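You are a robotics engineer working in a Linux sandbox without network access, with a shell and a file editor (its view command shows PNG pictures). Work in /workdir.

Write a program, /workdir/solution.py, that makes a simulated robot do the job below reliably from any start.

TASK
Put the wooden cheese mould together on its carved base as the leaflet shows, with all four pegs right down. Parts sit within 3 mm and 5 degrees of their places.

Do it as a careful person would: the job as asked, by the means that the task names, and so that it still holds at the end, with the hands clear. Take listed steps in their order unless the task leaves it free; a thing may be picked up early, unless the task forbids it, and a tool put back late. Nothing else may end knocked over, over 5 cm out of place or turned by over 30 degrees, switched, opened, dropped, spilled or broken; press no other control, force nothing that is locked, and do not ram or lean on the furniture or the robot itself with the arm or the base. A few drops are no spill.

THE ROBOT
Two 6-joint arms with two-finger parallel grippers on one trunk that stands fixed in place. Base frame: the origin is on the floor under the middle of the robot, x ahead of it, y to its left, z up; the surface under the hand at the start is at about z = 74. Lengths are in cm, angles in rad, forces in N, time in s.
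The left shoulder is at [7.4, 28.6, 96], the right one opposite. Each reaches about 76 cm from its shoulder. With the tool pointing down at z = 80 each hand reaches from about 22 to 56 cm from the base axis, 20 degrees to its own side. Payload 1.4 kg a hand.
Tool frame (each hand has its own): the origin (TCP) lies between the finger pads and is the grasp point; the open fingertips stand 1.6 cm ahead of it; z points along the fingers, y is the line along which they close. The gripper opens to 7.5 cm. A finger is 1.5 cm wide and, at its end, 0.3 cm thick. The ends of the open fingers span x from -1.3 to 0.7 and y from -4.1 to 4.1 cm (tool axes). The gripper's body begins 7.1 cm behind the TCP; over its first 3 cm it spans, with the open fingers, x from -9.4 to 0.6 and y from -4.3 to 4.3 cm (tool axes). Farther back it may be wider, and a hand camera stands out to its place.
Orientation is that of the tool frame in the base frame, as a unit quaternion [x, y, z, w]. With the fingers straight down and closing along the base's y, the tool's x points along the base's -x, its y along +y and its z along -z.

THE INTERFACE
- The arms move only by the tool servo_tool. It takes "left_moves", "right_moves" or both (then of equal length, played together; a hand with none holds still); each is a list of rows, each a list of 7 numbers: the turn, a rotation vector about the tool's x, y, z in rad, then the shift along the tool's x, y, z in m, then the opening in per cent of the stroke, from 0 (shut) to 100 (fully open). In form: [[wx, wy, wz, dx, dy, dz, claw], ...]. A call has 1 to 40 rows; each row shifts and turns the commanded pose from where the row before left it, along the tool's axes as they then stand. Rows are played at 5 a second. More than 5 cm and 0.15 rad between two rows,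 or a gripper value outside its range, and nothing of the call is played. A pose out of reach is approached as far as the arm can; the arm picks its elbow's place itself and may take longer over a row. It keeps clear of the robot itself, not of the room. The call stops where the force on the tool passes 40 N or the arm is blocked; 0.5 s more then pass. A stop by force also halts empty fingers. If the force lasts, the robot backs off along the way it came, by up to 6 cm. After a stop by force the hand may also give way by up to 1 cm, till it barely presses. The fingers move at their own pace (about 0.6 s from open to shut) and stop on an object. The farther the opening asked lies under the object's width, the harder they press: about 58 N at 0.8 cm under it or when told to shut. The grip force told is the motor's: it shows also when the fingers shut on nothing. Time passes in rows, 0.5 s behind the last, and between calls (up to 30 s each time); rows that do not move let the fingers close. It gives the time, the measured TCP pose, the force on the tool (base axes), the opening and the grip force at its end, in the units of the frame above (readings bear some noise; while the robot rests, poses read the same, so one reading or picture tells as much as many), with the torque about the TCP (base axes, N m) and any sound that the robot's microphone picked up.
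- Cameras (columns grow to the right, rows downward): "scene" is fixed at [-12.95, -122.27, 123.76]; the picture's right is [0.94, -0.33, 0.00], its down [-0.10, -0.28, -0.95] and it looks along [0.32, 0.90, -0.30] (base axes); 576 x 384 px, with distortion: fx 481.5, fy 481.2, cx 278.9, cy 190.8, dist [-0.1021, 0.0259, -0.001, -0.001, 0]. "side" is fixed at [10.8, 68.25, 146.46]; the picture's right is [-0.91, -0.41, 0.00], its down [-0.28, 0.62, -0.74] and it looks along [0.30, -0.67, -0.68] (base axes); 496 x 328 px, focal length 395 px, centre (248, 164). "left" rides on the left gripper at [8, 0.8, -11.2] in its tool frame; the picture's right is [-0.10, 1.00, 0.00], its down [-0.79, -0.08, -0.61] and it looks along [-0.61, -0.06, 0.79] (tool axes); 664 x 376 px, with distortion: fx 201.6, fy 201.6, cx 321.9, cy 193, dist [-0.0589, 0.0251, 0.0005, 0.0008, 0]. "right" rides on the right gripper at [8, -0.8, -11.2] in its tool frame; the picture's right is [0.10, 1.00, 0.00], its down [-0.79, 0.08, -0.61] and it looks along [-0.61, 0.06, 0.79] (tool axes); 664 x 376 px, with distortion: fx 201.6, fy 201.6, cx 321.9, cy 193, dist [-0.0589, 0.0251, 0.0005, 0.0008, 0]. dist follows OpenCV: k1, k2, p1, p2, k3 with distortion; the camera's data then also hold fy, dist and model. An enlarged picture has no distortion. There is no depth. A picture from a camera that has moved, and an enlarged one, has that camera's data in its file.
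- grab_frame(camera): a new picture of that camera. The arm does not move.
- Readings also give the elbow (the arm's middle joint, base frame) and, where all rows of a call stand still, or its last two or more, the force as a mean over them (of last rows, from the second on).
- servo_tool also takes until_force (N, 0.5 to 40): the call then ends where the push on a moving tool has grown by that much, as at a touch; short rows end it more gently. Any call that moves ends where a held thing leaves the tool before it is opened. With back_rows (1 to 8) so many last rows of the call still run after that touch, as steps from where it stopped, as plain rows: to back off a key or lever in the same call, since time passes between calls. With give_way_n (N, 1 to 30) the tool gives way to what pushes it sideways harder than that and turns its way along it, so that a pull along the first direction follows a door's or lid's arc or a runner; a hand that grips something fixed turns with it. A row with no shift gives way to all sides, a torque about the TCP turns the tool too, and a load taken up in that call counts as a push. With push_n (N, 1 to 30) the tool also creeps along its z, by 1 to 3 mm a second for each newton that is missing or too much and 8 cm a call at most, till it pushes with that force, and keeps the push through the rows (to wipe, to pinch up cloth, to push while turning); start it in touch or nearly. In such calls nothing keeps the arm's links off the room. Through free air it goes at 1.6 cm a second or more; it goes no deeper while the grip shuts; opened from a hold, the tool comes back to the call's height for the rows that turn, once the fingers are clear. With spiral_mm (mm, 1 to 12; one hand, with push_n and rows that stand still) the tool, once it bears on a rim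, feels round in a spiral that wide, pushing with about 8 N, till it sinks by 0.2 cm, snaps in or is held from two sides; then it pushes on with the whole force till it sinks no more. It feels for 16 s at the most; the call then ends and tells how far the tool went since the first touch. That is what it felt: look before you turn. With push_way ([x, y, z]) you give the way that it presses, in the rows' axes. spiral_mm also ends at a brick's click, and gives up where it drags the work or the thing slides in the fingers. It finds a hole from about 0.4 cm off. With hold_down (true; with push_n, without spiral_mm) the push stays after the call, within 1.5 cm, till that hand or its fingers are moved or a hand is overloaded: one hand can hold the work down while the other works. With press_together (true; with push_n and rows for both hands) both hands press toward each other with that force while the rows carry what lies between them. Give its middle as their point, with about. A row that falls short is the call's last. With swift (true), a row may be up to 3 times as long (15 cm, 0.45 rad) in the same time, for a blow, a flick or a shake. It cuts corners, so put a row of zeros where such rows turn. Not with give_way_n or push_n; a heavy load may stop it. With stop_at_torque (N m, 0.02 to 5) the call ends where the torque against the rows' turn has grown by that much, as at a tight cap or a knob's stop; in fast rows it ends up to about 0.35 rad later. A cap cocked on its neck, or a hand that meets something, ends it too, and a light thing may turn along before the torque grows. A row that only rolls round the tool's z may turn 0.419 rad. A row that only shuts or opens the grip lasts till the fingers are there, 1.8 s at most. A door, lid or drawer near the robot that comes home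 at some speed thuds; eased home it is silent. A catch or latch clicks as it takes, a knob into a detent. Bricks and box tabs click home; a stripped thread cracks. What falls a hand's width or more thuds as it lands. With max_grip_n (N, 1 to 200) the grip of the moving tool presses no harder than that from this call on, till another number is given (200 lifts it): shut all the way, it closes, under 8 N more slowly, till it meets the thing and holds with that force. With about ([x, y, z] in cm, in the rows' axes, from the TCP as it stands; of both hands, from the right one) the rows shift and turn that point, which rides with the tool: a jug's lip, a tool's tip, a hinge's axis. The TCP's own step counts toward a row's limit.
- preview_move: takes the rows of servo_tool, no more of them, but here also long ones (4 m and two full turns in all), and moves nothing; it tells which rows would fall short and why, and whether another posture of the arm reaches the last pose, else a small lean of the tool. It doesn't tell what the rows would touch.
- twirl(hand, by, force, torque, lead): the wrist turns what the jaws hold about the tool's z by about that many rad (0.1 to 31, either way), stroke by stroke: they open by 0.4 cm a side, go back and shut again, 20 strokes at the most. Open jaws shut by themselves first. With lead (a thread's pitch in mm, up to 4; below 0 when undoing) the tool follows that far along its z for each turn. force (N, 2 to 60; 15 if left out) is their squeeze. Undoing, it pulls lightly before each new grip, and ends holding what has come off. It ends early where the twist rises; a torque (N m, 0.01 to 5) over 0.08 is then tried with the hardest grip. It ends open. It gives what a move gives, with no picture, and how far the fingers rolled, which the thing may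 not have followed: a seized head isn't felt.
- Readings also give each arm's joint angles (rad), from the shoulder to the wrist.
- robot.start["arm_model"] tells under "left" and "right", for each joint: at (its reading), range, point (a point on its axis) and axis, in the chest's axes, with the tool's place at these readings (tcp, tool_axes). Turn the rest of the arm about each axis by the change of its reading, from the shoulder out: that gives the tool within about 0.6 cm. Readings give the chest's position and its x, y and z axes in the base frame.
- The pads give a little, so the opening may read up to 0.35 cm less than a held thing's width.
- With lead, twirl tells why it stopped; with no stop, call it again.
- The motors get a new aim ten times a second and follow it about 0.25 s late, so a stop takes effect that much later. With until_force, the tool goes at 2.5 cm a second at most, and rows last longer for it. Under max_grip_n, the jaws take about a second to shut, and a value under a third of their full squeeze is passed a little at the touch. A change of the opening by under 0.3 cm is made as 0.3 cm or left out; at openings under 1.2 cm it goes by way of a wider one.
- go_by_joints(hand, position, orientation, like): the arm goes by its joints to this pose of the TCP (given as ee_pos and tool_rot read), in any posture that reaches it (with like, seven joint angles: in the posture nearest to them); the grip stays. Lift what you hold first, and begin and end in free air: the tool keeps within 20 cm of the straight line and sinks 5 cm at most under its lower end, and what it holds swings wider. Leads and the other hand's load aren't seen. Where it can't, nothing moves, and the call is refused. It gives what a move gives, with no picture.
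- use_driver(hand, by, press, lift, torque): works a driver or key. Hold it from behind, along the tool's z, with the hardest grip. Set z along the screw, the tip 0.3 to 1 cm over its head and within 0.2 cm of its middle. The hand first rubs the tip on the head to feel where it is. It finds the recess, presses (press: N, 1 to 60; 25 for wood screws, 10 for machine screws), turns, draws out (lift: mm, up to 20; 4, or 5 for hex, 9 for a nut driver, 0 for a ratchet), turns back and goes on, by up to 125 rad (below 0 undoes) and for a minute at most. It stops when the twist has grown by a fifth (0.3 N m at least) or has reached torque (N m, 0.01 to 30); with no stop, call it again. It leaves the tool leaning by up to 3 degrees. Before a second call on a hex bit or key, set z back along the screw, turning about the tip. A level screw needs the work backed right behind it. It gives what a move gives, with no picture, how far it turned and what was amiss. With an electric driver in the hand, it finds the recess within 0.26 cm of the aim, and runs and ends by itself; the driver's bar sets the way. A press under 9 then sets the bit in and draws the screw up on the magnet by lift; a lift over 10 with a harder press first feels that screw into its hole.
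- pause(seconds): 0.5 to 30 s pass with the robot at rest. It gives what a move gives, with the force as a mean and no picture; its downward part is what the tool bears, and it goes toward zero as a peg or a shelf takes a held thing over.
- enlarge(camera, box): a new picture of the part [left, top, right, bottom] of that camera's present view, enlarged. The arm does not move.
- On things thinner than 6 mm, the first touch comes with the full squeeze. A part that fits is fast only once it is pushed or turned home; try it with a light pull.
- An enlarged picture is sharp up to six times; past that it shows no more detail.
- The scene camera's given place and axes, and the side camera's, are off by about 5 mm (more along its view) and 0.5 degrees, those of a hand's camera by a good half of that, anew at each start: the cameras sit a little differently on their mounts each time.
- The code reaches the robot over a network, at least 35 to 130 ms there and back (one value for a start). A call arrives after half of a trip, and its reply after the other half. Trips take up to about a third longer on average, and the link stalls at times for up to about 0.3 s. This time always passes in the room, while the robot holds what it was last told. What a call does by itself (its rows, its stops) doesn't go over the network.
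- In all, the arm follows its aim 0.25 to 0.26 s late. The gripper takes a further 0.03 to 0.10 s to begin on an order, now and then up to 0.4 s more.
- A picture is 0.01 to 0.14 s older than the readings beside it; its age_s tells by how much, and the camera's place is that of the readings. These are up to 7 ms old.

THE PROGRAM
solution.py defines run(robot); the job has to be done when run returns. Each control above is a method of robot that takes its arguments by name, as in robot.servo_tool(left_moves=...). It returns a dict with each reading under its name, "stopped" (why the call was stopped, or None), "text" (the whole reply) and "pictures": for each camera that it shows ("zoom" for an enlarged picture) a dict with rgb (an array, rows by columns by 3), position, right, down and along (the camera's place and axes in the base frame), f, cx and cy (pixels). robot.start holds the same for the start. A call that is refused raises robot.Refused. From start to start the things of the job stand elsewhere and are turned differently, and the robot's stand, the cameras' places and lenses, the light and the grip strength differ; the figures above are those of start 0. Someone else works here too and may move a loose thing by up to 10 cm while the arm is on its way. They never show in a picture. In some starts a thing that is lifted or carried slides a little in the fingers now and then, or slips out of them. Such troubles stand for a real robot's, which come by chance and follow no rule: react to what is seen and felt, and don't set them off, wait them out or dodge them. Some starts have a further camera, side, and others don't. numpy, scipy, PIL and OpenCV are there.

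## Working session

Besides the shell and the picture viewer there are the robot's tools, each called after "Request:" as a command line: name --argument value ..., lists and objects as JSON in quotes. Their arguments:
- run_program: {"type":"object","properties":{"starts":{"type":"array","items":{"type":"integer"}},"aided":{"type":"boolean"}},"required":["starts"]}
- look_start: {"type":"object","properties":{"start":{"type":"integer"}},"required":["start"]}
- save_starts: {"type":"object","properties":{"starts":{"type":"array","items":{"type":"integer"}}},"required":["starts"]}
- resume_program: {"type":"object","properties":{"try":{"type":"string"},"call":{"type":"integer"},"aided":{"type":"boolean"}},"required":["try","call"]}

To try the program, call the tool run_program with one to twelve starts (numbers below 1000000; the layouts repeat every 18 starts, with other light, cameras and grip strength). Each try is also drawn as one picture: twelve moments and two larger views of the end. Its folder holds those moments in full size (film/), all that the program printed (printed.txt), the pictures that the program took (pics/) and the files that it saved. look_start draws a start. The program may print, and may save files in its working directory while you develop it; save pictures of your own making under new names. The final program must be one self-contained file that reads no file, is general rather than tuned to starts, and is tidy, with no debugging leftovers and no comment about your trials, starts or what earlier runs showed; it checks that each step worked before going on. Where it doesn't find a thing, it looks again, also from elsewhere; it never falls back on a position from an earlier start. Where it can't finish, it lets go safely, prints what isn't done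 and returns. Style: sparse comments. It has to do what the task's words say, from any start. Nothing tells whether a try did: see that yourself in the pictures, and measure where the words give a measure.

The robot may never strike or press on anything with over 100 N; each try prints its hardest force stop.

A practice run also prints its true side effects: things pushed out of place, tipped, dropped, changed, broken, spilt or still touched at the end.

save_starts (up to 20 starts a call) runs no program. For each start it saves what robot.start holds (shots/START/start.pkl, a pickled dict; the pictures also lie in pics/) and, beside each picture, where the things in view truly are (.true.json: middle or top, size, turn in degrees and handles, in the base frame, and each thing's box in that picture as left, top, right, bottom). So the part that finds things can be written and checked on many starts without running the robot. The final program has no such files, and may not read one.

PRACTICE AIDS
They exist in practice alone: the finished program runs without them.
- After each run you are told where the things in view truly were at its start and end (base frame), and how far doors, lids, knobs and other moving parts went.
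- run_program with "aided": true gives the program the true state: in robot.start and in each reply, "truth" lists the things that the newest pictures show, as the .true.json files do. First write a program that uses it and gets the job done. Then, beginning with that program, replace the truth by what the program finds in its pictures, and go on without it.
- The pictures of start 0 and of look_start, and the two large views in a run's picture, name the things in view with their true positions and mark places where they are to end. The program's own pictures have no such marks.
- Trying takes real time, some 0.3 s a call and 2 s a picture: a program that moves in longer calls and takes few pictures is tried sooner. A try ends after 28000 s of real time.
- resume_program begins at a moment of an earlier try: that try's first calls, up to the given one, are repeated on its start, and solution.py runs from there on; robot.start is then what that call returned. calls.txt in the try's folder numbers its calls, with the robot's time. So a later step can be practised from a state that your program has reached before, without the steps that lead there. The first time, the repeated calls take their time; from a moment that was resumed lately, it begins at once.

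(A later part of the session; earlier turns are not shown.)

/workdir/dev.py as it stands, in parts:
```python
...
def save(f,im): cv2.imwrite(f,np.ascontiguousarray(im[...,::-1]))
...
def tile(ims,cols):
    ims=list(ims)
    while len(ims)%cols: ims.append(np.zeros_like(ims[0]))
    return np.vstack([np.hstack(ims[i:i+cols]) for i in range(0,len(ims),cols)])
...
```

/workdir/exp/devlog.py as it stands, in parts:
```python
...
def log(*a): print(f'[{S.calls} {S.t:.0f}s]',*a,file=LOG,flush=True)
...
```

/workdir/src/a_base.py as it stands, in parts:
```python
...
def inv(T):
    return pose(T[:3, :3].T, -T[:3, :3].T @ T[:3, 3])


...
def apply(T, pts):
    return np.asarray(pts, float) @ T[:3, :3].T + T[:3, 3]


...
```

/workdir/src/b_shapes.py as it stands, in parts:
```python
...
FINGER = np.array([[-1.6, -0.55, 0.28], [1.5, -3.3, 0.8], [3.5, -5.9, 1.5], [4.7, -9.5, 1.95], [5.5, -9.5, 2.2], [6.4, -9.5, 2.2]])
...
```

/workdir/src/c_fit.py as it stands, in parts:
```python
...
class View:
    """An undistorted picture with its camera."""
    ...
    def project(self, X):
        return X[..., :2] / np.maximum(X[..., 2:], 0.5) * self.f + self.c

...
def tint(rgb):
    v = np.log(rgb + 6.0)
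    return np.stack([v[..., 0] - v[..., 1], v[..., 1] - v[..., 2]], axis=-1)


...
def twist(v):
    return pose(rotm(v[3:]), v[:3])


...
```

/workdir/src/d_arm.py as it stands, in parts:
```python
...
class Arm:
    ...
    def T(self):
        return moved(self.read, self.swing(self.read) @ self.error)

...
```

Request:
run_program --starts '[0,1,2,3,4,5,6,7,8,9,10,11]' --aided true

```text
start 0: the program ran to its end; ended at 35 s after 16 calls; force stops 0; side effects: none; picture: runs/018_start0/film.png
truly, at the start (base frame, cm): carved mould base middle [41.7, -7.4, 75.0], turned 173.0 degrees; tenon wall middle [23.1, 23.0, 77.0], turned -56.0 degrees; slotted wall middle [44.5, 29.7, 77.0], turned 178.0 degrees; tenon wall middle [30.8, -44.8, 77.0], turned -21.0 degrees; slotted wall middle [33.1, -26.1, 77.0], turned -121.0 degrees; mould peg middle [21.9, -0.7, 78.0], turned -89.0 degrees; mould peg middle [22.0, -4.7, 78.0], turned -89.0 degrees; mould peg middle [22.1, -8.7, 78.0], turned -89.0 degrees; mould peg middle [22.1, -12.7, 78.0], turned -89.0 degrees; peg block middle [22.0, -6.7, 75.6], turned -89.0 degrees; leaflet middle [67.3, -5.7, 87.3], turned -92.0 degrees
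truly, at the end (base frame, cm): carved mould base middle [41.7, -7.4, 75.0], turned 173.0 degrees; tenon wall middle [23.1, 23.0, 77.0], turned -56.0 degrees; slotted wall middle [44.5, 29.7, 77.0], turned 178.0 degrees; tenon wall middle [30.8, -44.8, 77.0], turned -21.0 degrees; slotted wall middle [33.1, -26.1, 77.0], turned -121.0 degrees; mould peg middle [21.9, -0.7, 78.0], turned -89.0 degrees; mould peg middle [22.0, -4.7, 78.0], turned -89.0 degrees; mould peg middle [22.1, -8.7, 78.0], turned -89.0 degrees; mould peg middle [22.1, -12.7, 78.0], turned -89.0 degrees; bilberry jar middle [74.0, 38.0, 79.2], turned -114.0 degrees; peg block middle [22.0, -6.7, 75.6], turned -89.0 degrees; cloudberry jar middle [73.0, 48.0, 79.2], turned -127.0 degrees

start 1: the program ran to its end; ended at 34 s after 16 calls; force stops 0; side effects: none; picture: runs/018_start1/film.png
truly, at the start (base frame, cm): carved mould base middle [55.3, 11.1, 75.0], turned -59.0 degrees; tenon wall middle [35.4, 30.2, 77.0], turned -74.0 degrees; slotted wall middle [54.9, 43.2, 77.0], turned -102.0 degrees; tenon wall middle [37.2, -33.4, 77.0], turned 85.0 degrees; slotted wall middle [42.6, -11.5, 77.0], turned 75.0 degrees; mould peg middle [33.3, 11.3, 78.0], turned -69.0 degrees; mould peg middle [34.7, 7.6, 78.0], turned -69.0 degrees; mould peg middle [36.2, 3.9, 78.0], turned -69.0 degrees; mould peg middle [37.6, 0.2, 78.0], turned -69.0 degrees; peg block middle [35.5, 5.8, 75.6], turned -69.0 degrees
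truly, at the end (base frame, cm): carved mould base middle [55.3, 11.1, 75.0], turned -59.0 degrees; tenon wall middle [35.4, 30.2, 77.0], turned -74.0 degrees; slotted wall middle [54.9, 43.2, 77.0], turned -102.0 degrees; tenon wall middle [37.2, -33.4, 77.0], turned 85.0 degrees; slotted wall middle [42.6, -11.5, 77.0], turned 75.0 degrees; mould peg middle [33.3, 11.3, 78.0], turned -69.0 degrees; mould peg middle [34.7, 7.6, 78.0], turned -69.0 degrees; mould peg middle [36.2, 3.9, 78.0], turned -69.0 degrees; mould peg middle [37.6, 0.2, 78.0], turned -69.0 degrees; peg block middle [35.5, 5.8, 75.6], turned -69.0 degrees

start 2: the program ran to its end; ended at 33 s after 16 calls; force stops 0; side effects: none; picture: runs/018_start2/film.png
truly, at the start (base frame, cm): carved mould base middle [57.3, 6.7, 75.0], turned 6.0 degrees; tenon wall middle [47.2, 29.8, 77.0], turned 80.0 degrees; slotted wall middle [61.6, 24.2, 77.0], turned 67.0 degrees; tenon wall middle [37.6, -24.1, 77.0], turned 103.0 degrees; slotted wall middle [51.0, -22.2, 77.0], turned 100.0 degrees; mould peg middle [36.5, 19.1, 78.0], turned -88.0 degrees; mould peg middle [36.7, 15.1, 78.0], turned -88.0 degrees; mould peg middle [36.8, 11.1, 78.0], turned -88.0 degrees; mould peg middle [36.9, 7.1, 78.0], turned -88.0 degrees; peg block middle [36.7, 13.1, 75.6], turned -88.0 degrees
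truly, at the end (base frame, cm): carved mould base middle [57.3, 6.7, 75.0], turned 6.0 degrees; tenon wall middle [47.2, 29.8, 77.0], turned 80.0 degrees; slotted wall middle [61.6, 24.2, 77.0], turned 67.0 degrees; tenon wall middle [37.6, -24.1, 77.0], turned 103.0 degrees; slotted wall middle [51.0, -22.2, 77.0], turned 100.0 degrees; mould peg middle [36.5, 19.1, 78.0], turned -88.0 degrees; mould peg middle [36.7, 15.1, 78.0], turned -88.0 degrees; mould peg middle [36.8, 11.1, 78.0], turned -88.0 degrees; mould peg middle [36.9, 7.1, 78.0], turned -88.0 degrees; peg block middle [36.7, 13.1, 75.6], turned -88.0 degrees

start 3: the program ran to its end; ended at 34 s after 16 calls; force stops 0; side effects: none; picture: runs/018_start3/film.png
truly, at the start (base frame, cm): carved mould base middle [44.2, -3.0, 75.0], turned 127.0 degrees; tenon wall middle [19.0, 22.0, 77.0], turned -92.0 degrees; slotted wall middle [26.9, 25.9, 77.0], turned 29.0 degrees; tenon wall middle [24.4, -29.3, 77.0], turned -89.0 degrees; slotted wall middle [42.1, -29.3, 77.0], turned 70.0 degrees; mould peg middle [22.8, -3.6, 78.0], turned -92.0 degrees; mould peg middle [22.7, -7.6, 78.0], turned -92.0 degrees; mould peg middle [22.6, -11.6, 78.0], turned -92.0 degrees; mould peg middle [22.5, -15.6, 78.0], turned -92.0 degrees; peg block middle [22.6, -9.6, 75.6], turned -92.0 degrees; leaflet middle [72.4, -15.8, 87.3], turned -93.0 degrees
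truly, at the end (base frame, cm): carved mould base middle [44.2, -3.0, 75.0], turned 127.0 degrees; tenon wall middle [19.0, 22.0, 77.0], turned -92.0 degrees; slotted wall middle [26.9, 25.9, 77.0], turned 29.0 degrees; tenon wall middle [24.4, -29.3, 77.0], turned -89.0 degrees; slotted wall middle [42.1, -29.3, 77.0], turned 70.0 degrees; mould peg middle [22.8, -3.6, 78.0], turned -92.0 degrees; mould peg middle [22.7, -7.6, 78.0], turned -92.0 degrees; mould peg middle [22.6, -11.6, 78.0], turned -92.0 degrees; mould peg middle [22.5, -15.6, 78.0], turned -92.0 degrees; peg block middle [22.6, -9.6, 75.6], turned -92.0 degrees

start 4: the program ran to its end; ended at 34 s after 16 calls; force stops 0; side effects: none; picture: runs/018_start4/film.png
truly, at the start (base frame, cm): carved mould base middle [58.2, 0.9, 75.0], turned -105.0 degrees; tenon wall middle [43.9, 23.8, 77.0], turned 172.0 degrees; slotted wall middle [61.8, 24.4, 77.0], turned 132.0 degrees; tenon wall middle [44.6, -36.7, 77.0], turned 102.0 degrees; slotted wall middle [51.7, -27.2, 77.0], turned -167.0 degrees; mould peg middle [41.4, 0.4, 78.0], turned -110.0 degrees; mould peg middle [40.0, -3.4, 78.0], turned -110.0 degrees; mould peg middle [38.7, -7.2, 78.0], turned -110.0 degrees; mould peg middle [37.4, -10.9, 78.0], turned -110.0 degrees; peg block middle [39.4, -5.3, 75.6], turned -110.0 degrees
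truly, at the end (base frame, cm): carved mould base middle [58.2, 0.9, 75.0], turned -105.0 degrees; tenon wall middle [43.9, 23.8, 77.0], turned 172.0 degrees; slotted wall middle [61.8, 24.4, 77.0], turned 132.0 degrees; tenon wall middle [44.6, -36.7, 77.0], turned 102.0 degrees; slotted wall middle [51.7, -27.2, 77.0], turned -167.0 degrees; mould peg middle [41.4, 0.4, 78.0], turned -110.0 degrees; mould peg middle [40.0, -3.4, 78.0], turned -110.0 degrees; mould peg middle [38.7, -7.2, 78.0], turned -110.0 degrees; mould peg middle [37.4, -10.9, 78.0], turned -110.0 degrees

start 5: the program ran to its end; ended at 35 s after 16 calls; force stops 0; side effects: none; picture: runs/018_start5/film.png
truly, at the start (base frame, cm): carved mould base middle [51.1, -12.7, 75.0], turned 90.0 degrees; tenon wall middle [30.8, 13.5, 77.0], turned 45.0 degrees; slotted wall middle [45.2, 16.9, 77.0], turned -149.0 degrees; tenon wall middle [50.0, -28.6, 77.0], turned 1.0 degrees; slotted wall middle [49.0, -36.4, 77.0], turned 64.0 degrees; mould peg middle [26.2, -10.3, 78.0], turned -74.0 degrees; mould peg middle [27.2, -14.1, 78.0], turned -74.0 degrees; mould peg middle [28.3, -18.0, 78.0], turned -74.0 degrees; mould peg middle [29.4, -21.8, 78.0], turned -74.0 degrees; peg block middle [27.8, -16.0, 75.6], turned -74.0 degrees
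truly, at the end (base frame, cm): carved mould base middle [51.1, -12.7, 75.0], turned 90.0 degrees; tenon wall middle [30.8, 13.5, 77.0], turned 45.0 degrees; slotted wall middle [45.2, 16.9, 77.0], turned -149.0 degrees; tenon wall middle [50.0, -28.6, 77.0], turned 1.0 degrees; slotted wall middle [49.0, -36.4, 77.0], turned 64.0 degrees; mould peg middle [26.2, -10.3, 78.0], turned -74.0 degrees; mould peg middle [27.2, -14.1, 78.0], turned -74.0 degrees; mould peg middle [28.3, -18.0, 78.0], turned -74.0 degrees; mould peg middle [29.4, -21.8, 78.0], turned -74.0 degrees; peg block middle [27.8, -16.0, 75.6], turned -74.0 degrees

start 6: the program ran to its end; ended at 35 s after 16 calls; force stops 0; side effects: none; picture: runs/018_start6/film.png
truly, at the start (base frame, cm): carved mould base middle [51.8, 0.1, 75.0], turned 165.0 degrees; tenon wall middle [47.5, 23.2, 77.0], turned -1.0 degrees; slotted wall middle [46.0, 33.8, 77.0], turned 90.0 degrees; tenon wall middle [43.9, -25.5, 77.0], turned -145.0 degrees; slotted wall middle [52.4, -41.0, 77.0], turned -135.0 degrees; mould peg middle [30.0, -5.7, 78.0], turned -84.0 degrees; mould peg middle [30.5, -9.7, 78.0], turned -84.0 degrees; mould peg middle [30.9, -13.7, 78.0], turned -84.0 degrees; mould peg middle [31.3, -17.6, 78.0], turned -84.0 degrees; peg block middle [30.7, -11.7, 75.6], turned -84.0 degrees
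truly, at the end (base frame, cm): carved mould base middle [51.8, 0.1, 75.0], turned 165.0 degrees; tenon wall middle [47.5, 23.2, 77.0], turned -1.0 degrees; slotted wall middle [46.0, 33.8, 77.0], turned 90.0 degrees; tenon wall middle [43.9, -25.5, 77.0], turned -145.0 degrees; slotted wall middle [52.4, -41.0, 77.0], turned -135.0 degrees; mould peg middle [30.0, -5.7, 78.0], turned -84.0 degrees; mould peg middle [30.5, -9.7, 78.0], turned -84.0 degrees; mould peg middle [30.9, -13.7, 78.0], turned -84.0 degrees; mould peg middle [31.3, -17.6, 78.0], turned -84.0 degrees; peg block middle [30.7, -11.7, 75.6], turned -84.0 degrees

start 7: the program ran to its end; ended at 34 s after 16 calls; force stops 0; side effects: none; picture: runs/018_start7/film.png
truly, at the start (base frame, cm): carved mould base middle [46.7, 3.7, 75.0], turned -170.0 degrees; tenon wall middle [32.6, 25.5, 77.0], turned -100.0 degrees; slotted wall middle [48.6, 30.5, 77.0], turned 163.0 degrees; tenon wall middle [31.6, -22.5, 77.0], turned -24.0 degrees; slotted wall middle [53.0, -20.9, 77.0], turned -142.0 degrees; mould peg middle [28.7, 9.8, 78.0], turned -94.0 degrees; mould peg middle [28.4, 5.8, 78.0], turned -94.0 degrees; mould peg middle [28.1, 1.9, 78.0], turned -94.0 degrees; mould peg middle [27.8, -2.1, 78.0], turned -94.0 degrees; peg block middle [28.3, 3.8, 75.6], turned -94.0 degrees
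truly, at the end (base frame, cm): carved mould base middle [46.7, 3.7, 75.0], turned -170.0 degrees; tenon wall middle [32.6, 25.5, 77.0], turned -100.0 degrees; slotted wall middle [48.6, 30.5, 77.0], turned 163.0 degrees; tenon wall middle [31.6, -22.5, 77.0], turned -24.0 degrees; slotted wall middle [53.0, -20.9, 77.0], turned -142.0 degrees; mould peg middle [28.7, 9.8, 78.0], turned -94.0 degrees; mould peg middle [28.4, 5.8, 78.0], turned -94.0 degrees; mould peg middle [28.1, 1.9, 78.0], turned -94.0 degrees; mould peg middle [27.8, -2.1, 78.0], turned -94.0 degrees; peg block middle [28.3, 3.8, 75.6], turned -94.0 degrees

start 8: the program ran to its end; ended at 33 s after 16 calls; force stops 0; side effects: none; picture: runs/018_start8/film.png
truly, at the start (base frame, cm): carved mould base middle [37.5, 7.3, 75.0], turned -174.0 degrees; tenon wall middle [29.8, 34.5, 77.0], turned 104.0 degrees; slotted wall middle [23.0, 28.7, 77.0], turned -177.0 degrees; tenon wall middle [35.1, -12.0, 77.0], turned -2.0 degrees; slotted wall middle [27.0, -24.9, 77.0], turned 43.0 degrees; mould peg middle [18.8, 5.6, 78.0], turned -78.0 degrees; mould peg middle [19.6, 1.7, 78.0], turned -78.0 degrees; mould peg middle [20.5, -2.2, 78.0], turned -78.0 degrees; mould peg middle [21.4, -6.2, 78.0], turned -78.0 degrees; peg block middle [20.1, -0.3, 75.6], turned -78.0 degrees; leaflet middle [64.1, 1.9, 87.3], turned -86.0 degrees
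truly, at the end (base frame, cm): carved mould base middle [37.5, 7.3, 75.0], turned -174.0 degrees; tenon wall middle [29.8, 34.5, 77.0], turned 104.0 degrees; slotted wall middle [23.0, 28.7, 77.0], turned -177.0 degrees; tenon wall middle [35.1, -12.0, 77.0], turned -2.0 degrees; slotted wall middle [27.0, -24.9, 77.0], turned 43.0 degrees; mould peg middle [18.8, 5.6, 78.0], turned -78.0 degrees; mould peg middle [19.6, 1.7, 78.0], turned -78.0 degrees; mould peg middle [20.5, -2.2, 78.0], turned -78.0 degrees; mould peg middle [21.4, -6.2, 78.0], turned -78.0 degrees; bilberry jar middle [74.0, 48.0, 79.2], turned -114.0 degrees; leaflet middle [64.1, 1.9, 87.3], turned -86.0 degrees

start 9: the program ran to its end; ended at 34 s after 16 calls; force stops 0; side effects: none; picture: runs/018_start9/film.png
truly, at the start (base frame, cm): carved mould base middle [56.8, 7.3, 75.0], turned 16.0 degrees; tenon wall middle [40.5, 35.2, 77.0], turned -72.0 degrees; slotted wall middle [62.1, 35.8, 77.0], turned 48.0 degrees; tenon wall middle [40.4, -18.4, 77.0], turned 96.0 degrees; slotted wall middle [52.7, -17.7, 77.0], turned 19.0 degrees; mould peg middle [37.9, 18.9, 78.0], turned -89.0 degrees; mould peg middle [38.0, 14.9, 78.0], turned -89.0 degrees; mould peg middle [38.1, 10.9, 78.0], turned -89.0 degrees; mould peg middle [38.2, 6.9, 78.0], turned -89.0 degrees; peg block middle [38.0, 12.9, 75.6], turned -89.0 degrees
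truly, at the end (base frame, cm): carved mould base middle [56.8, 7.3, 75.0], turned 16.0 degrees; tenon wall middle [40.5, 35.2, 77.0], turned -72.0 degrees; slotted wall middle [62.1, 35.8, 77.0], turned 48.0 degrees; tenon wall middle [40.4, -18.4, 77.0], turned 96.0 degrees; slotted wall middle [52.7, -17.7, 77.0], turned 19.0 degrees; mould peg middle [37.9, 18.9, 78.0], turned -89.0 degrees; mould peg middle [38.0, 14.9, 78.0], turned -89.0 degrees; mould peg middle [38.1, 10.9, 78.0], turned -89.0 degrees; mould peg middle [38.2, 6.9, 78.0], turned -89.0 degrees; peg block middle [38.0, 12.9, 75.6], turned -89.0 degrees

start 10: the program ran to its end; ended at 34 s after 16 calls; force stops 0; side effects: none; picture: runs/018_start10/film.png
truly, at the start (base frame, cm): carved mould base middle [58.5, -2.3, 75.0], turned -111.0 degrees; tenon wall middle [41.7, 24.9, 77.0], turned -100.0 degrees; slotted wall middle [49.1, 35.7, 77.0], turned 162.0 degrees; tenon wall middle [42.7, -26.8, 77.0], turned 47.0 degrees; slotted wall middle [59.5, -29.0, 77.0], turned 29.0 degrees; mould peg middle [34.7, 9.6, 78.0], turned -86.0 degrees; mould peg middle [34.9, 5.6, 78.0], turned -86.0 degrees; mould peg middle [35.2, 1.6, 78.0], turned -86.0 degrees; mould peg middle [35.5, -2.4, 78.0], turned -86.0 degrees; peg block middle [35.1, 3.6, 75.6], turned -86.0 degrees
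truly, at the end (base frame, cm): carved mould base middle [58.5, -2.3, 75.0], turned -111.0 degrees; tenon wall middle [41.7, 24.9, 77.0], turned -100.0 degrees; slotted wall middle [49.1, 35.7, 77.0], turned 162.0 degrees; tenon wall middle [42.7, -26.8, 77.0], turned 47.0 degrees; slotted wall middle [59.5, -29.0, 77.0], turned 29.0 degrees; mould peg middle [34.7, 9.6, 78.0], turned -86.0 degrees; mould peg middle [34.9, 5.6, 78.0], turned -86.0 degrees; mould peg middle [35.2, 1.6, 78.0], turned -86.0 degrees; mould peg middle [35.5, -2.4, 78.0], turned -86.0 degrees; peg block middle [35.1, 3.6, 75.6], turned -86.0 degrees

start 11: the program ran to its end; ended at 32 s after 16 calls; force stops 0; side effects: none; picture: runs/018_start11/film.png
truly, at the start (base frame, cm): carved mould base middle [38.9, 9.6, 75.0], turned 169.0 degrees; tenon wall middle [25.4, 34.3, 77.0], turned 153.0 degrees; slotted wall middle [44.0, 35.3, 77.0], turned -125.0 degrees; tenon wall middle [21.1, -18.8, 77.0], turned 96.0 degrees; slotted wall middle [29.6, -15.9, 77.0], turned 170.0 degrees; mould peg middle [20.1, 15.6, 78.0], turned -88.0 degrees; mould peg middle [20.3, 11.6, 78.0], turned -88.0 degrees; mould peg middle [20.5, 7.6, 78.0], turned -88.0 degrees; mould peg middle [20.6, 3.6, 78.0], turned -88.0 degrees; peg block middle [20.4, 9.6, 75.6], turned -88.0 degrees; leaflet middle [67.1, 23.4, 87.3], turned -96.0 degrees
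truly, at the end (base frame, cm): carved mould base middle [38.9, 9.6, 75.0], turned 169.0 degrees; tenon wall middle [25.4, 34.3, 77.0], turned 153.0 degrees; slotted wall middle [44.0, 35.3, 77.0], turned -125.0 degrees; tenon wall middle [21.1, -18.8, 77.0], turned 96.0 degrees; slotted wall middle [29.6, -15.9, 77.0], turned 170.0 degrees; mould peg middle [20.1, 15.6, 78.0], turned -88.0 degrees; mould peg middle [20.3, 11.6, 78.0], turned -88.0 degrees; mould peg middle [20.5, 7.6, 78.0], turned -88.0 degrees; mould peg middle [20.6, 3.6, 78.0], turned -88.0 degrees; leaflet middle [67.1, 23.4, 87.3], turned -96.0 degrees; peg block middle [20.4, 9.6, 75.6], turned -88.0 degrees
```

```bash
cd /workdir && cat > t10.py <<'EOF'
from dev import *
from scipy.ndimage import distance_transform_edt as edt
D=[l for s in range(12) for l in pickle.load(open(f'runs/018_start{s}/log.pkl','rb')) if l['kind']=='fingers']
obs=[];ims=[]
for l in D:
    v=View(l['pic']);lum=v.soft.mean(2)
    sat=np.abs(tint(v.soft)).sum(2)
    fin=np.median(lum[300:340,20:60]);thr=fin*1.25+14
    m=(lum<thr)&(sat<.45)
    m=cv2.morphologyEx(m.astype(np.uint8),cv2.MORPH_OPEN,np.ones((3,3)))>0
    obs.append((v,np.where(m,.5-edt(m),edt(~m)-.5),l['mount'],l['gap']));ims.append(v.rgb)
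H=np.array([-1.5,-.8,0,.8,1.6,2.4,3.2])
def pts(p,gap):
    th,bk,tip=p[:7],p[7:13],p[13]
    out=[]
    for s in(-1,1):
        h=np.linspace(-1.4,3.0,30);out.append(np.c_[0*h+.62,s*(gap/2+np.interp(h,H,th)),-h])
        h=np.linspace(-1.5,2.2,30);out.append(np.c_[np.interp(h,H[:6],bk),0*h+s*gap/2,-h])
        out.append(np.array([[.62,s*(gap/2+.12),tip]]*4))
        x=np.linspace(-.3,.4,6);out.append(np.c_[x,0*x+s*gap/2,0*x+tip])
    return np.vstack(out)
def res(x):
    r=[]
    for k,(v,sd,M,gap) in enumerate(obs):
        d=x[14+6*k:20+6*k];uv=v.project(apply(inv(M@twist(d)),pts(x[:14],gap)))
        r+=[map_coordinates(sd,uv.T[::-1],order=1,mode='nearest'),d/[.2,.2,.2,.004,.004,.004]]
    r.append(x[14:].reshape(-1,6).mean(0)*[30,30,30,1500,1500,1500])
    return np.concatenate(r)
x=np.r_[np.interp(H,FINGER[:,0],FINGER[:,2]),np.interp(H[:6],FINGER[:,0],FINGER[:,1]),1.6,np.zeros(6*len(obs))]
for fs in (5,1):
    r=least_squares(res,x,loss='cauchy',f_scale=fs,max_nfev=25,diff_step=1e-3,x_scale=np.r_[np.ones(14),np.tile([1,1,1,.05,.05,.05],len(obs))]);x=r.x
print(H,'\nthick',x[:7],'\nback',x[7:13],'tip',x[13],np.median(abs(r.fun)));print(x[14:].reshape(-1,6)[:,:3].std(0),x[14:].reshape(-1,6)[:6,:3])
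out=[]
for k in (0,5,10,17):
    v,sd,M,gap=obs[k];im=ims[k].copy()
    for p in v.project(apply(inv(M@twist(x[14+6*k:20+6*k])),pts(x[:14],gap))): cv2.circle(im,tuple(np.round(p*8).astype(int)),8,(0,255,0),-1,cv2.LINE_AA,3)
    out.append(im)
save('v/a.png',tile(out,2))
EOF
time python3 t10.py
```

```text
[-1.5 -0.8  0.   0.8  1.6  2.4  3.2] 
thick [0.23 0.36 0.49 0.61 0.81 1.15 1.46] 
back [-0.37 -1.06 -1.76 -2.3  -2.81 -3.35] tip 1.4203488857484954 0.4038996483459414
[0.19 0.19 0.32] [[-0.02  0.08 -0.26]
 [ 0.19  0.1   0.25]
 [ 0.06  0.11 -0.26]
 [-0.14  0.22  0.27]
 [ 0.17  0.45  0.37]
 [ 0.24  0.2   0.58]]
real	0m29.624s
user	0m38.141s
sys	0m0.292s
```

View /workdir/v/a.png

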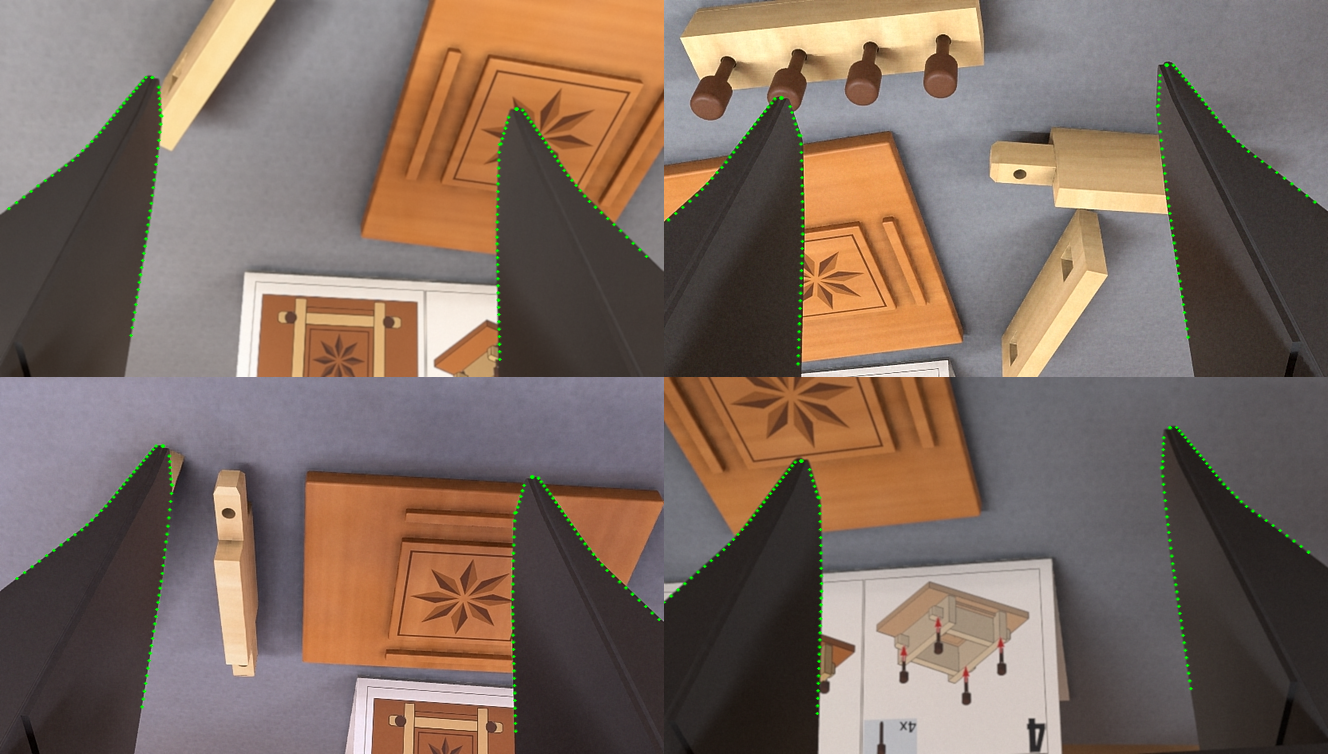

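```bash
cd /workdir && ls && wc -l src/*.py exp/*.py && cat src/a_base.py src/b_shapes.py
```

```text
dev.py
exp
kin0.py
lay.py
mk.sh
mont.py
mont2.py
pics
runs
shots
solution.py
src
start0
t1.py
t10.py
t2.py
t3.py
t3b.py
t4.py
t5.py
t6.py
t7.py
t8.py
t9.py
t_ik.py
v
  108 src/a_base.py
   99 src/b_shapes.py
  222 src/c_fit.py
  157 src/d_arm.py
  110 src/e_world.py
  148 src/g_job.py
   49 exp/common.py
   68 exp/devlog.py
   24 exp/e1.py
   14 exp/e10.py
   17 exp/e11.py
   14 exp/e12.py
   17 exp/e2.py
   18 exp/e3.py
   35 exp/e4.py
   13 exp/e5.py
   31 exp/e6.py
   22 exp/e7.py
   19 exp/e8.py
   13 exp/e9.py
 1198 total
import numpy as np
import cv2
from scipy.spatial import ConvexHull
from scipy.spatial.transform import Rotation as Rot

UP = np.array([0.0, 0.0, 1.0])
DEG = np.pi / 180


def pose(R=None, p=(0, 0, 0)):
    T = np.eye(4)
    if R is not None:
        T[:3, :3] = R
    T[:3, 3] = p
    return T


def inv(T):
    return pose(T[:3, :3].T, -T[:3, :3].T @ T[:3, 3])


def rotm(v):
    return cv2.Rodrigues(np.asarray(v, float))[0]


def rotv(R):
    return Rot.from_matrix(R[:3, :3]).as_rotvec()


def shift(x=0.0, y=0.0, z=0.0):
    return pose(None, (x, y, z))


def turn(x=0.0, y=0.0, z=0.0):
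    return pose(rotm((x, y, z)))


def flat(x, y, z, yaw):
    return pose(rotm((0, 0, yaw)), (x, y, z))


def yaw_of(T):
    return np.arctan2(T[1, 0], T[0, 0])


def apply(T, pts):
    return np.asarray(pts, float) @ T[:3, :3].T + T[:3, 3]


def wrap(a, period=2 * np.pi):
    return (a + period / 2) % period - period / 2


def between(A, B, t):
    return pose(A[:3, :3] @ rotm(rotv(inv(A) @ B) * t), A[:3, 3] + t * (B[:3, 3] - A[:3, 3]))


def offset(A, B):
    """Shift and turn from A to B, in world axes."""
    return np.r_[B[:3, 3] - A[:3, 3], rotv(B[:3, :3] @ A[:3, :3].T)]


def moved(T, d):
    return pose(rotm(d[3:]) @ T[:3, :3], T[:3, 3] + d[:3])


DOWN = turn(y=np.pi)

LOW = np.array([-2.58, -1.53, 0.035, -1.535, -1.535, -2.059])
HIGH = -LOW
HIGH[1:3] = 2.05, 3.05
UPPER, FORE, FORE_BEND = 26.4, np.hypot(24.5, 6.0), np.arctan2(6.0, 24.5)


def joints(side, T):
    """Azimuth, shoulder, elbow, wrist pitch, yaw and roll for tool poses; and the spare reach in cm."""
    x, z = T[..., :3, 0], T[..., :3, 2]
    w = T[..., :3, 3] - 16.63 * z - 4.4 * x - (6.0, 30.0 * side, 96.0)
    az = np.arctan2(w[..., 1], w[..., 0])
    out = np.stack([np.cos(az), np.sin(az), 0 * az], -1)
    lean = np.arctan2((z * out).sum(-1), -z[..., 2])
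    q5 = np.arcsin(np.clip(z[..., 1] * out[..., 0] - z[..., 0] * out[..., 1], -1, 1))
    fwd = np.cos(lean)[..., None] * out + np.sin(lean)[..., None] * UP
    q6 = np.arctan2((x * np.cross(z, fwd)).sum(-1), -(x * fwd).sum(-1))
    r = np.hypot(w[..., 0], w[..., 1]) - 2.0 - 7.4 * np.sin(lean)
    h = w[..., 2] + 7.4 * np.cos(lean)
    d = np.hypot(r, h)
    bend = np.arccos(np.clip((d * d - UPPER ** 2 - FORE ** 2) / (2 * UPPER * FORE), -1, 0.98))
    q2 = np.arctan2(r, h) - np.arctan2(FORE * np.sin(bend), UPPER + FORE * np.cos(bend))
    q3 = bend + FORE_BEND
    return np.stack([az, q2, q3, np.pi - lean - q2 - q3, q5, q6], -1), UPPER + FORE - d


def tool_pose(side, q):
    T = flat(6.0, 30.0 * side, 96.0, q[0]) @ shift(2.0) @ turn(y=q[1]) @ shift(z=UPPER) @ turn(y=q[2] - np.pi / 2)
    T = T @ shift(24.5, 0, 6.0) @ turn(y=q[3] - np.pi / 2) @ shift(z=-7.4) @ turn(x=q[4]) @ turn(z=q[5])
    return T @ shift(-4.4, 0, -16.63) @ DOWN


def jacobian(side, q, point=(0, 0, 0)):
    at = tool_pose(side, q) @ shift(*point)
    return np.array([offset(at, tool_pose(side, q + d) @ shift(*point)) for d in np.eye(6) * 1e-3]).T * 1e3


def leeway(side, T):
    """How far tool poses lie inside the arm's reach, in about cm; below 0 they are out of it."""
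    q, spare = joints(side, T)
    return np.minimum(spare, 20 * np.minimum(q - LOW, HIGH - q).min(-1))


# ---------------------------------------------------------------- shapes (cm)

TABLE_Z = 74.0
DECK, BASE_H = 1.4, 2.0
WALL_H, THICK = 6.0, 1.6
SEAT = 5.82
HOLE_X, TENON_TOP = 7.2, 4.1
PEG_LEN, PEG_SHAFT = 7.0, 5.2
BLOCK_HOLES = (-6, -2, 2, 6)

GREY, PALE, ORANGE, BROWN, BLACK = range(5)
TINT = np.array([[0.0, 0.0], [0.16, 0.42], [0.5, 0.6], [0.5, 0.28], [0.03, 0.03]])


class Solid:
    """A convex piece: its planes, and its edges with the two planes that meet in each."""

    def __init__(self, pts):
        self.pts = np.asarray(pts, float)
        hull = ConvexHull(self.pts)
        _, first, face = np.unique(hull.equations.round(4) + 0.0, axis=0, return_index=True, return_inverse=True)
        face = face.ravel()
        self.planes = hull.equations[first]
        self.edges = np.array([[*np.delete(tri, k), face[i], face[j]]
                               for i, tri in enumerate(hull.simplices)
                               for k, j in enumerate(hull.neighbors[i]) if j > i and face[i] != face[j]])


class Shape:
    """Convex pieces, and marks on them: segments (from, to) that are dark to their left, or thin dark lines."""

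    def __init__(self, colour, pieces, marks=(), lines=()):
        self.colour = colour
        self.solids = [Solid(p) for p in pieces]
        self.marks = np.array(marks, float).reshape(-1, 2, 3)
        self.lines = np.array(lines, float).reshape(-1, 2, 3)
        self.pts = np.vstack([s.pts for s in self.solids])


def box(xs, ys, zs):
    return np.array([[x, y, z] for x in xs for y in ys for z in zs], float)


def ring(r, z, x=0.0, n=20):
    a = np.arange(n) * 2 * np.pi / n
    return np.c_[x + r * np.cos(a), r * np.sin(a), np.full(n, z)]


def loop(pts):
    return list(zip(pts, np.roll(pts, -1, axis=0)))


def base_shape():
    z = (DECK, BASE_H)
    pieces = [box((-11.5, 11.5), (-9, 9), (0, DECK)), box((-4.92, 4.92), (-4.92, 4.92), z)]
    pieces += [box((-4.92, 4.92), (s * 6.72, s * 7.42), z) for s in (-1, 1)]
    petal = np.array([[0.34, 0, 0], [1.98, -0.6, 0], [3.95, 0, 0], [1.98, 0.6, 0]]) + BASE_H * UP
    star = [e for k in range(8) for e in loop(apply(turn(z=k * np.pi / 4), petal))]
    frame = loop(np.array([[1, 1, 0], [-1, 1, 0], [-1, -1, 0], [1, -1, 0]]) * 4.27 + BASE_H * UP)
    return Shape(ORANGE, pieces, star, frame)


def tenon_shape():
    pieces, holes = [box((-5, 5), (-0.8, 0.8), (0, WALL_H))], []
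    for s in (-1, 1):
        pieces.append(np.vstack([box((s * 5, s * 8.6), (-0.8, 0.8), (1.9, TENON_TOP)), box((s * 9,), (-0.58, 0.58), (2.12, 3.88))]))
        holes += loop(ring(0.41, TENON_TOP, s * HOLE_X))
    return Shape(PALE, pieces, holes)


def slotted_shape():
    y, z = (-0.8, 0.8), (1.75, 4.25)
    pieces = [box((-8.6, 8.6), y, (0, z[0])), box((-8.6, 8.6), y, (z[1], WALL_H)), box((-4.92, 4.92), y, z)]
    return Shape(PALE, pieces + [box((s * 6.72, s * 8.6), y, z) for s in (-1, 1)])


def peg_shape():
    head = [ring(0.84, PEG_SHAFT)] + [ring(0.62 + 0.22 * np.cos(a), PEG_LEN - 0.22 + 0.22 * np.sin(a)) for a in np.arange(5) * np.pi / 8]
    return Shape(BROWN, [np.vstack([ring(0.35, 0), ring(0.35, PEG_SHAFT)]), np.vstack(head)])


def block_shape():
    return Shape(PALE, [box((-8, 8), (-1.8, 1.8), (0, 3.2))], [e for x in BLOCK_HOLES for e in loop(ring(0.41, 3.2, x))])


# A finger in the tool frame: height behind the TCP, back edge, thickness.
FINGER = np.array([[-1.6, -0.55, 0.28], [1.5, -3.3, 0.8], [3.5, -5.9, 1.5], [4.7, -9.5, 1.95], [5.5, -9.5, 2.2], [6.4, -9.5, 2.2]])


def finger_shape(side):
    cuts = [box((0.62, back), (0, side * thick), (-h,)) for h, back, thick in FINGER]
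    return Shape(BLACK, [np.vstack(pair) for pair in zip(cuts, cuts[1:])])


BASE, TENON, SLOTTED, PEG, BLOCK = base_shape(), tenon_shape(), slotted_shape(), peg_shape(), block_shape()
FINGERS = {s: finger_shape(s) for s in (-1, 1)}
PALM = Shape(BLACK, [box((-9.5, 0.8), (-4.4, 4.4), (-9.2, -6.2)), box((-7.4, -1.4), (-3, 3), (-20, -9.2))])
```

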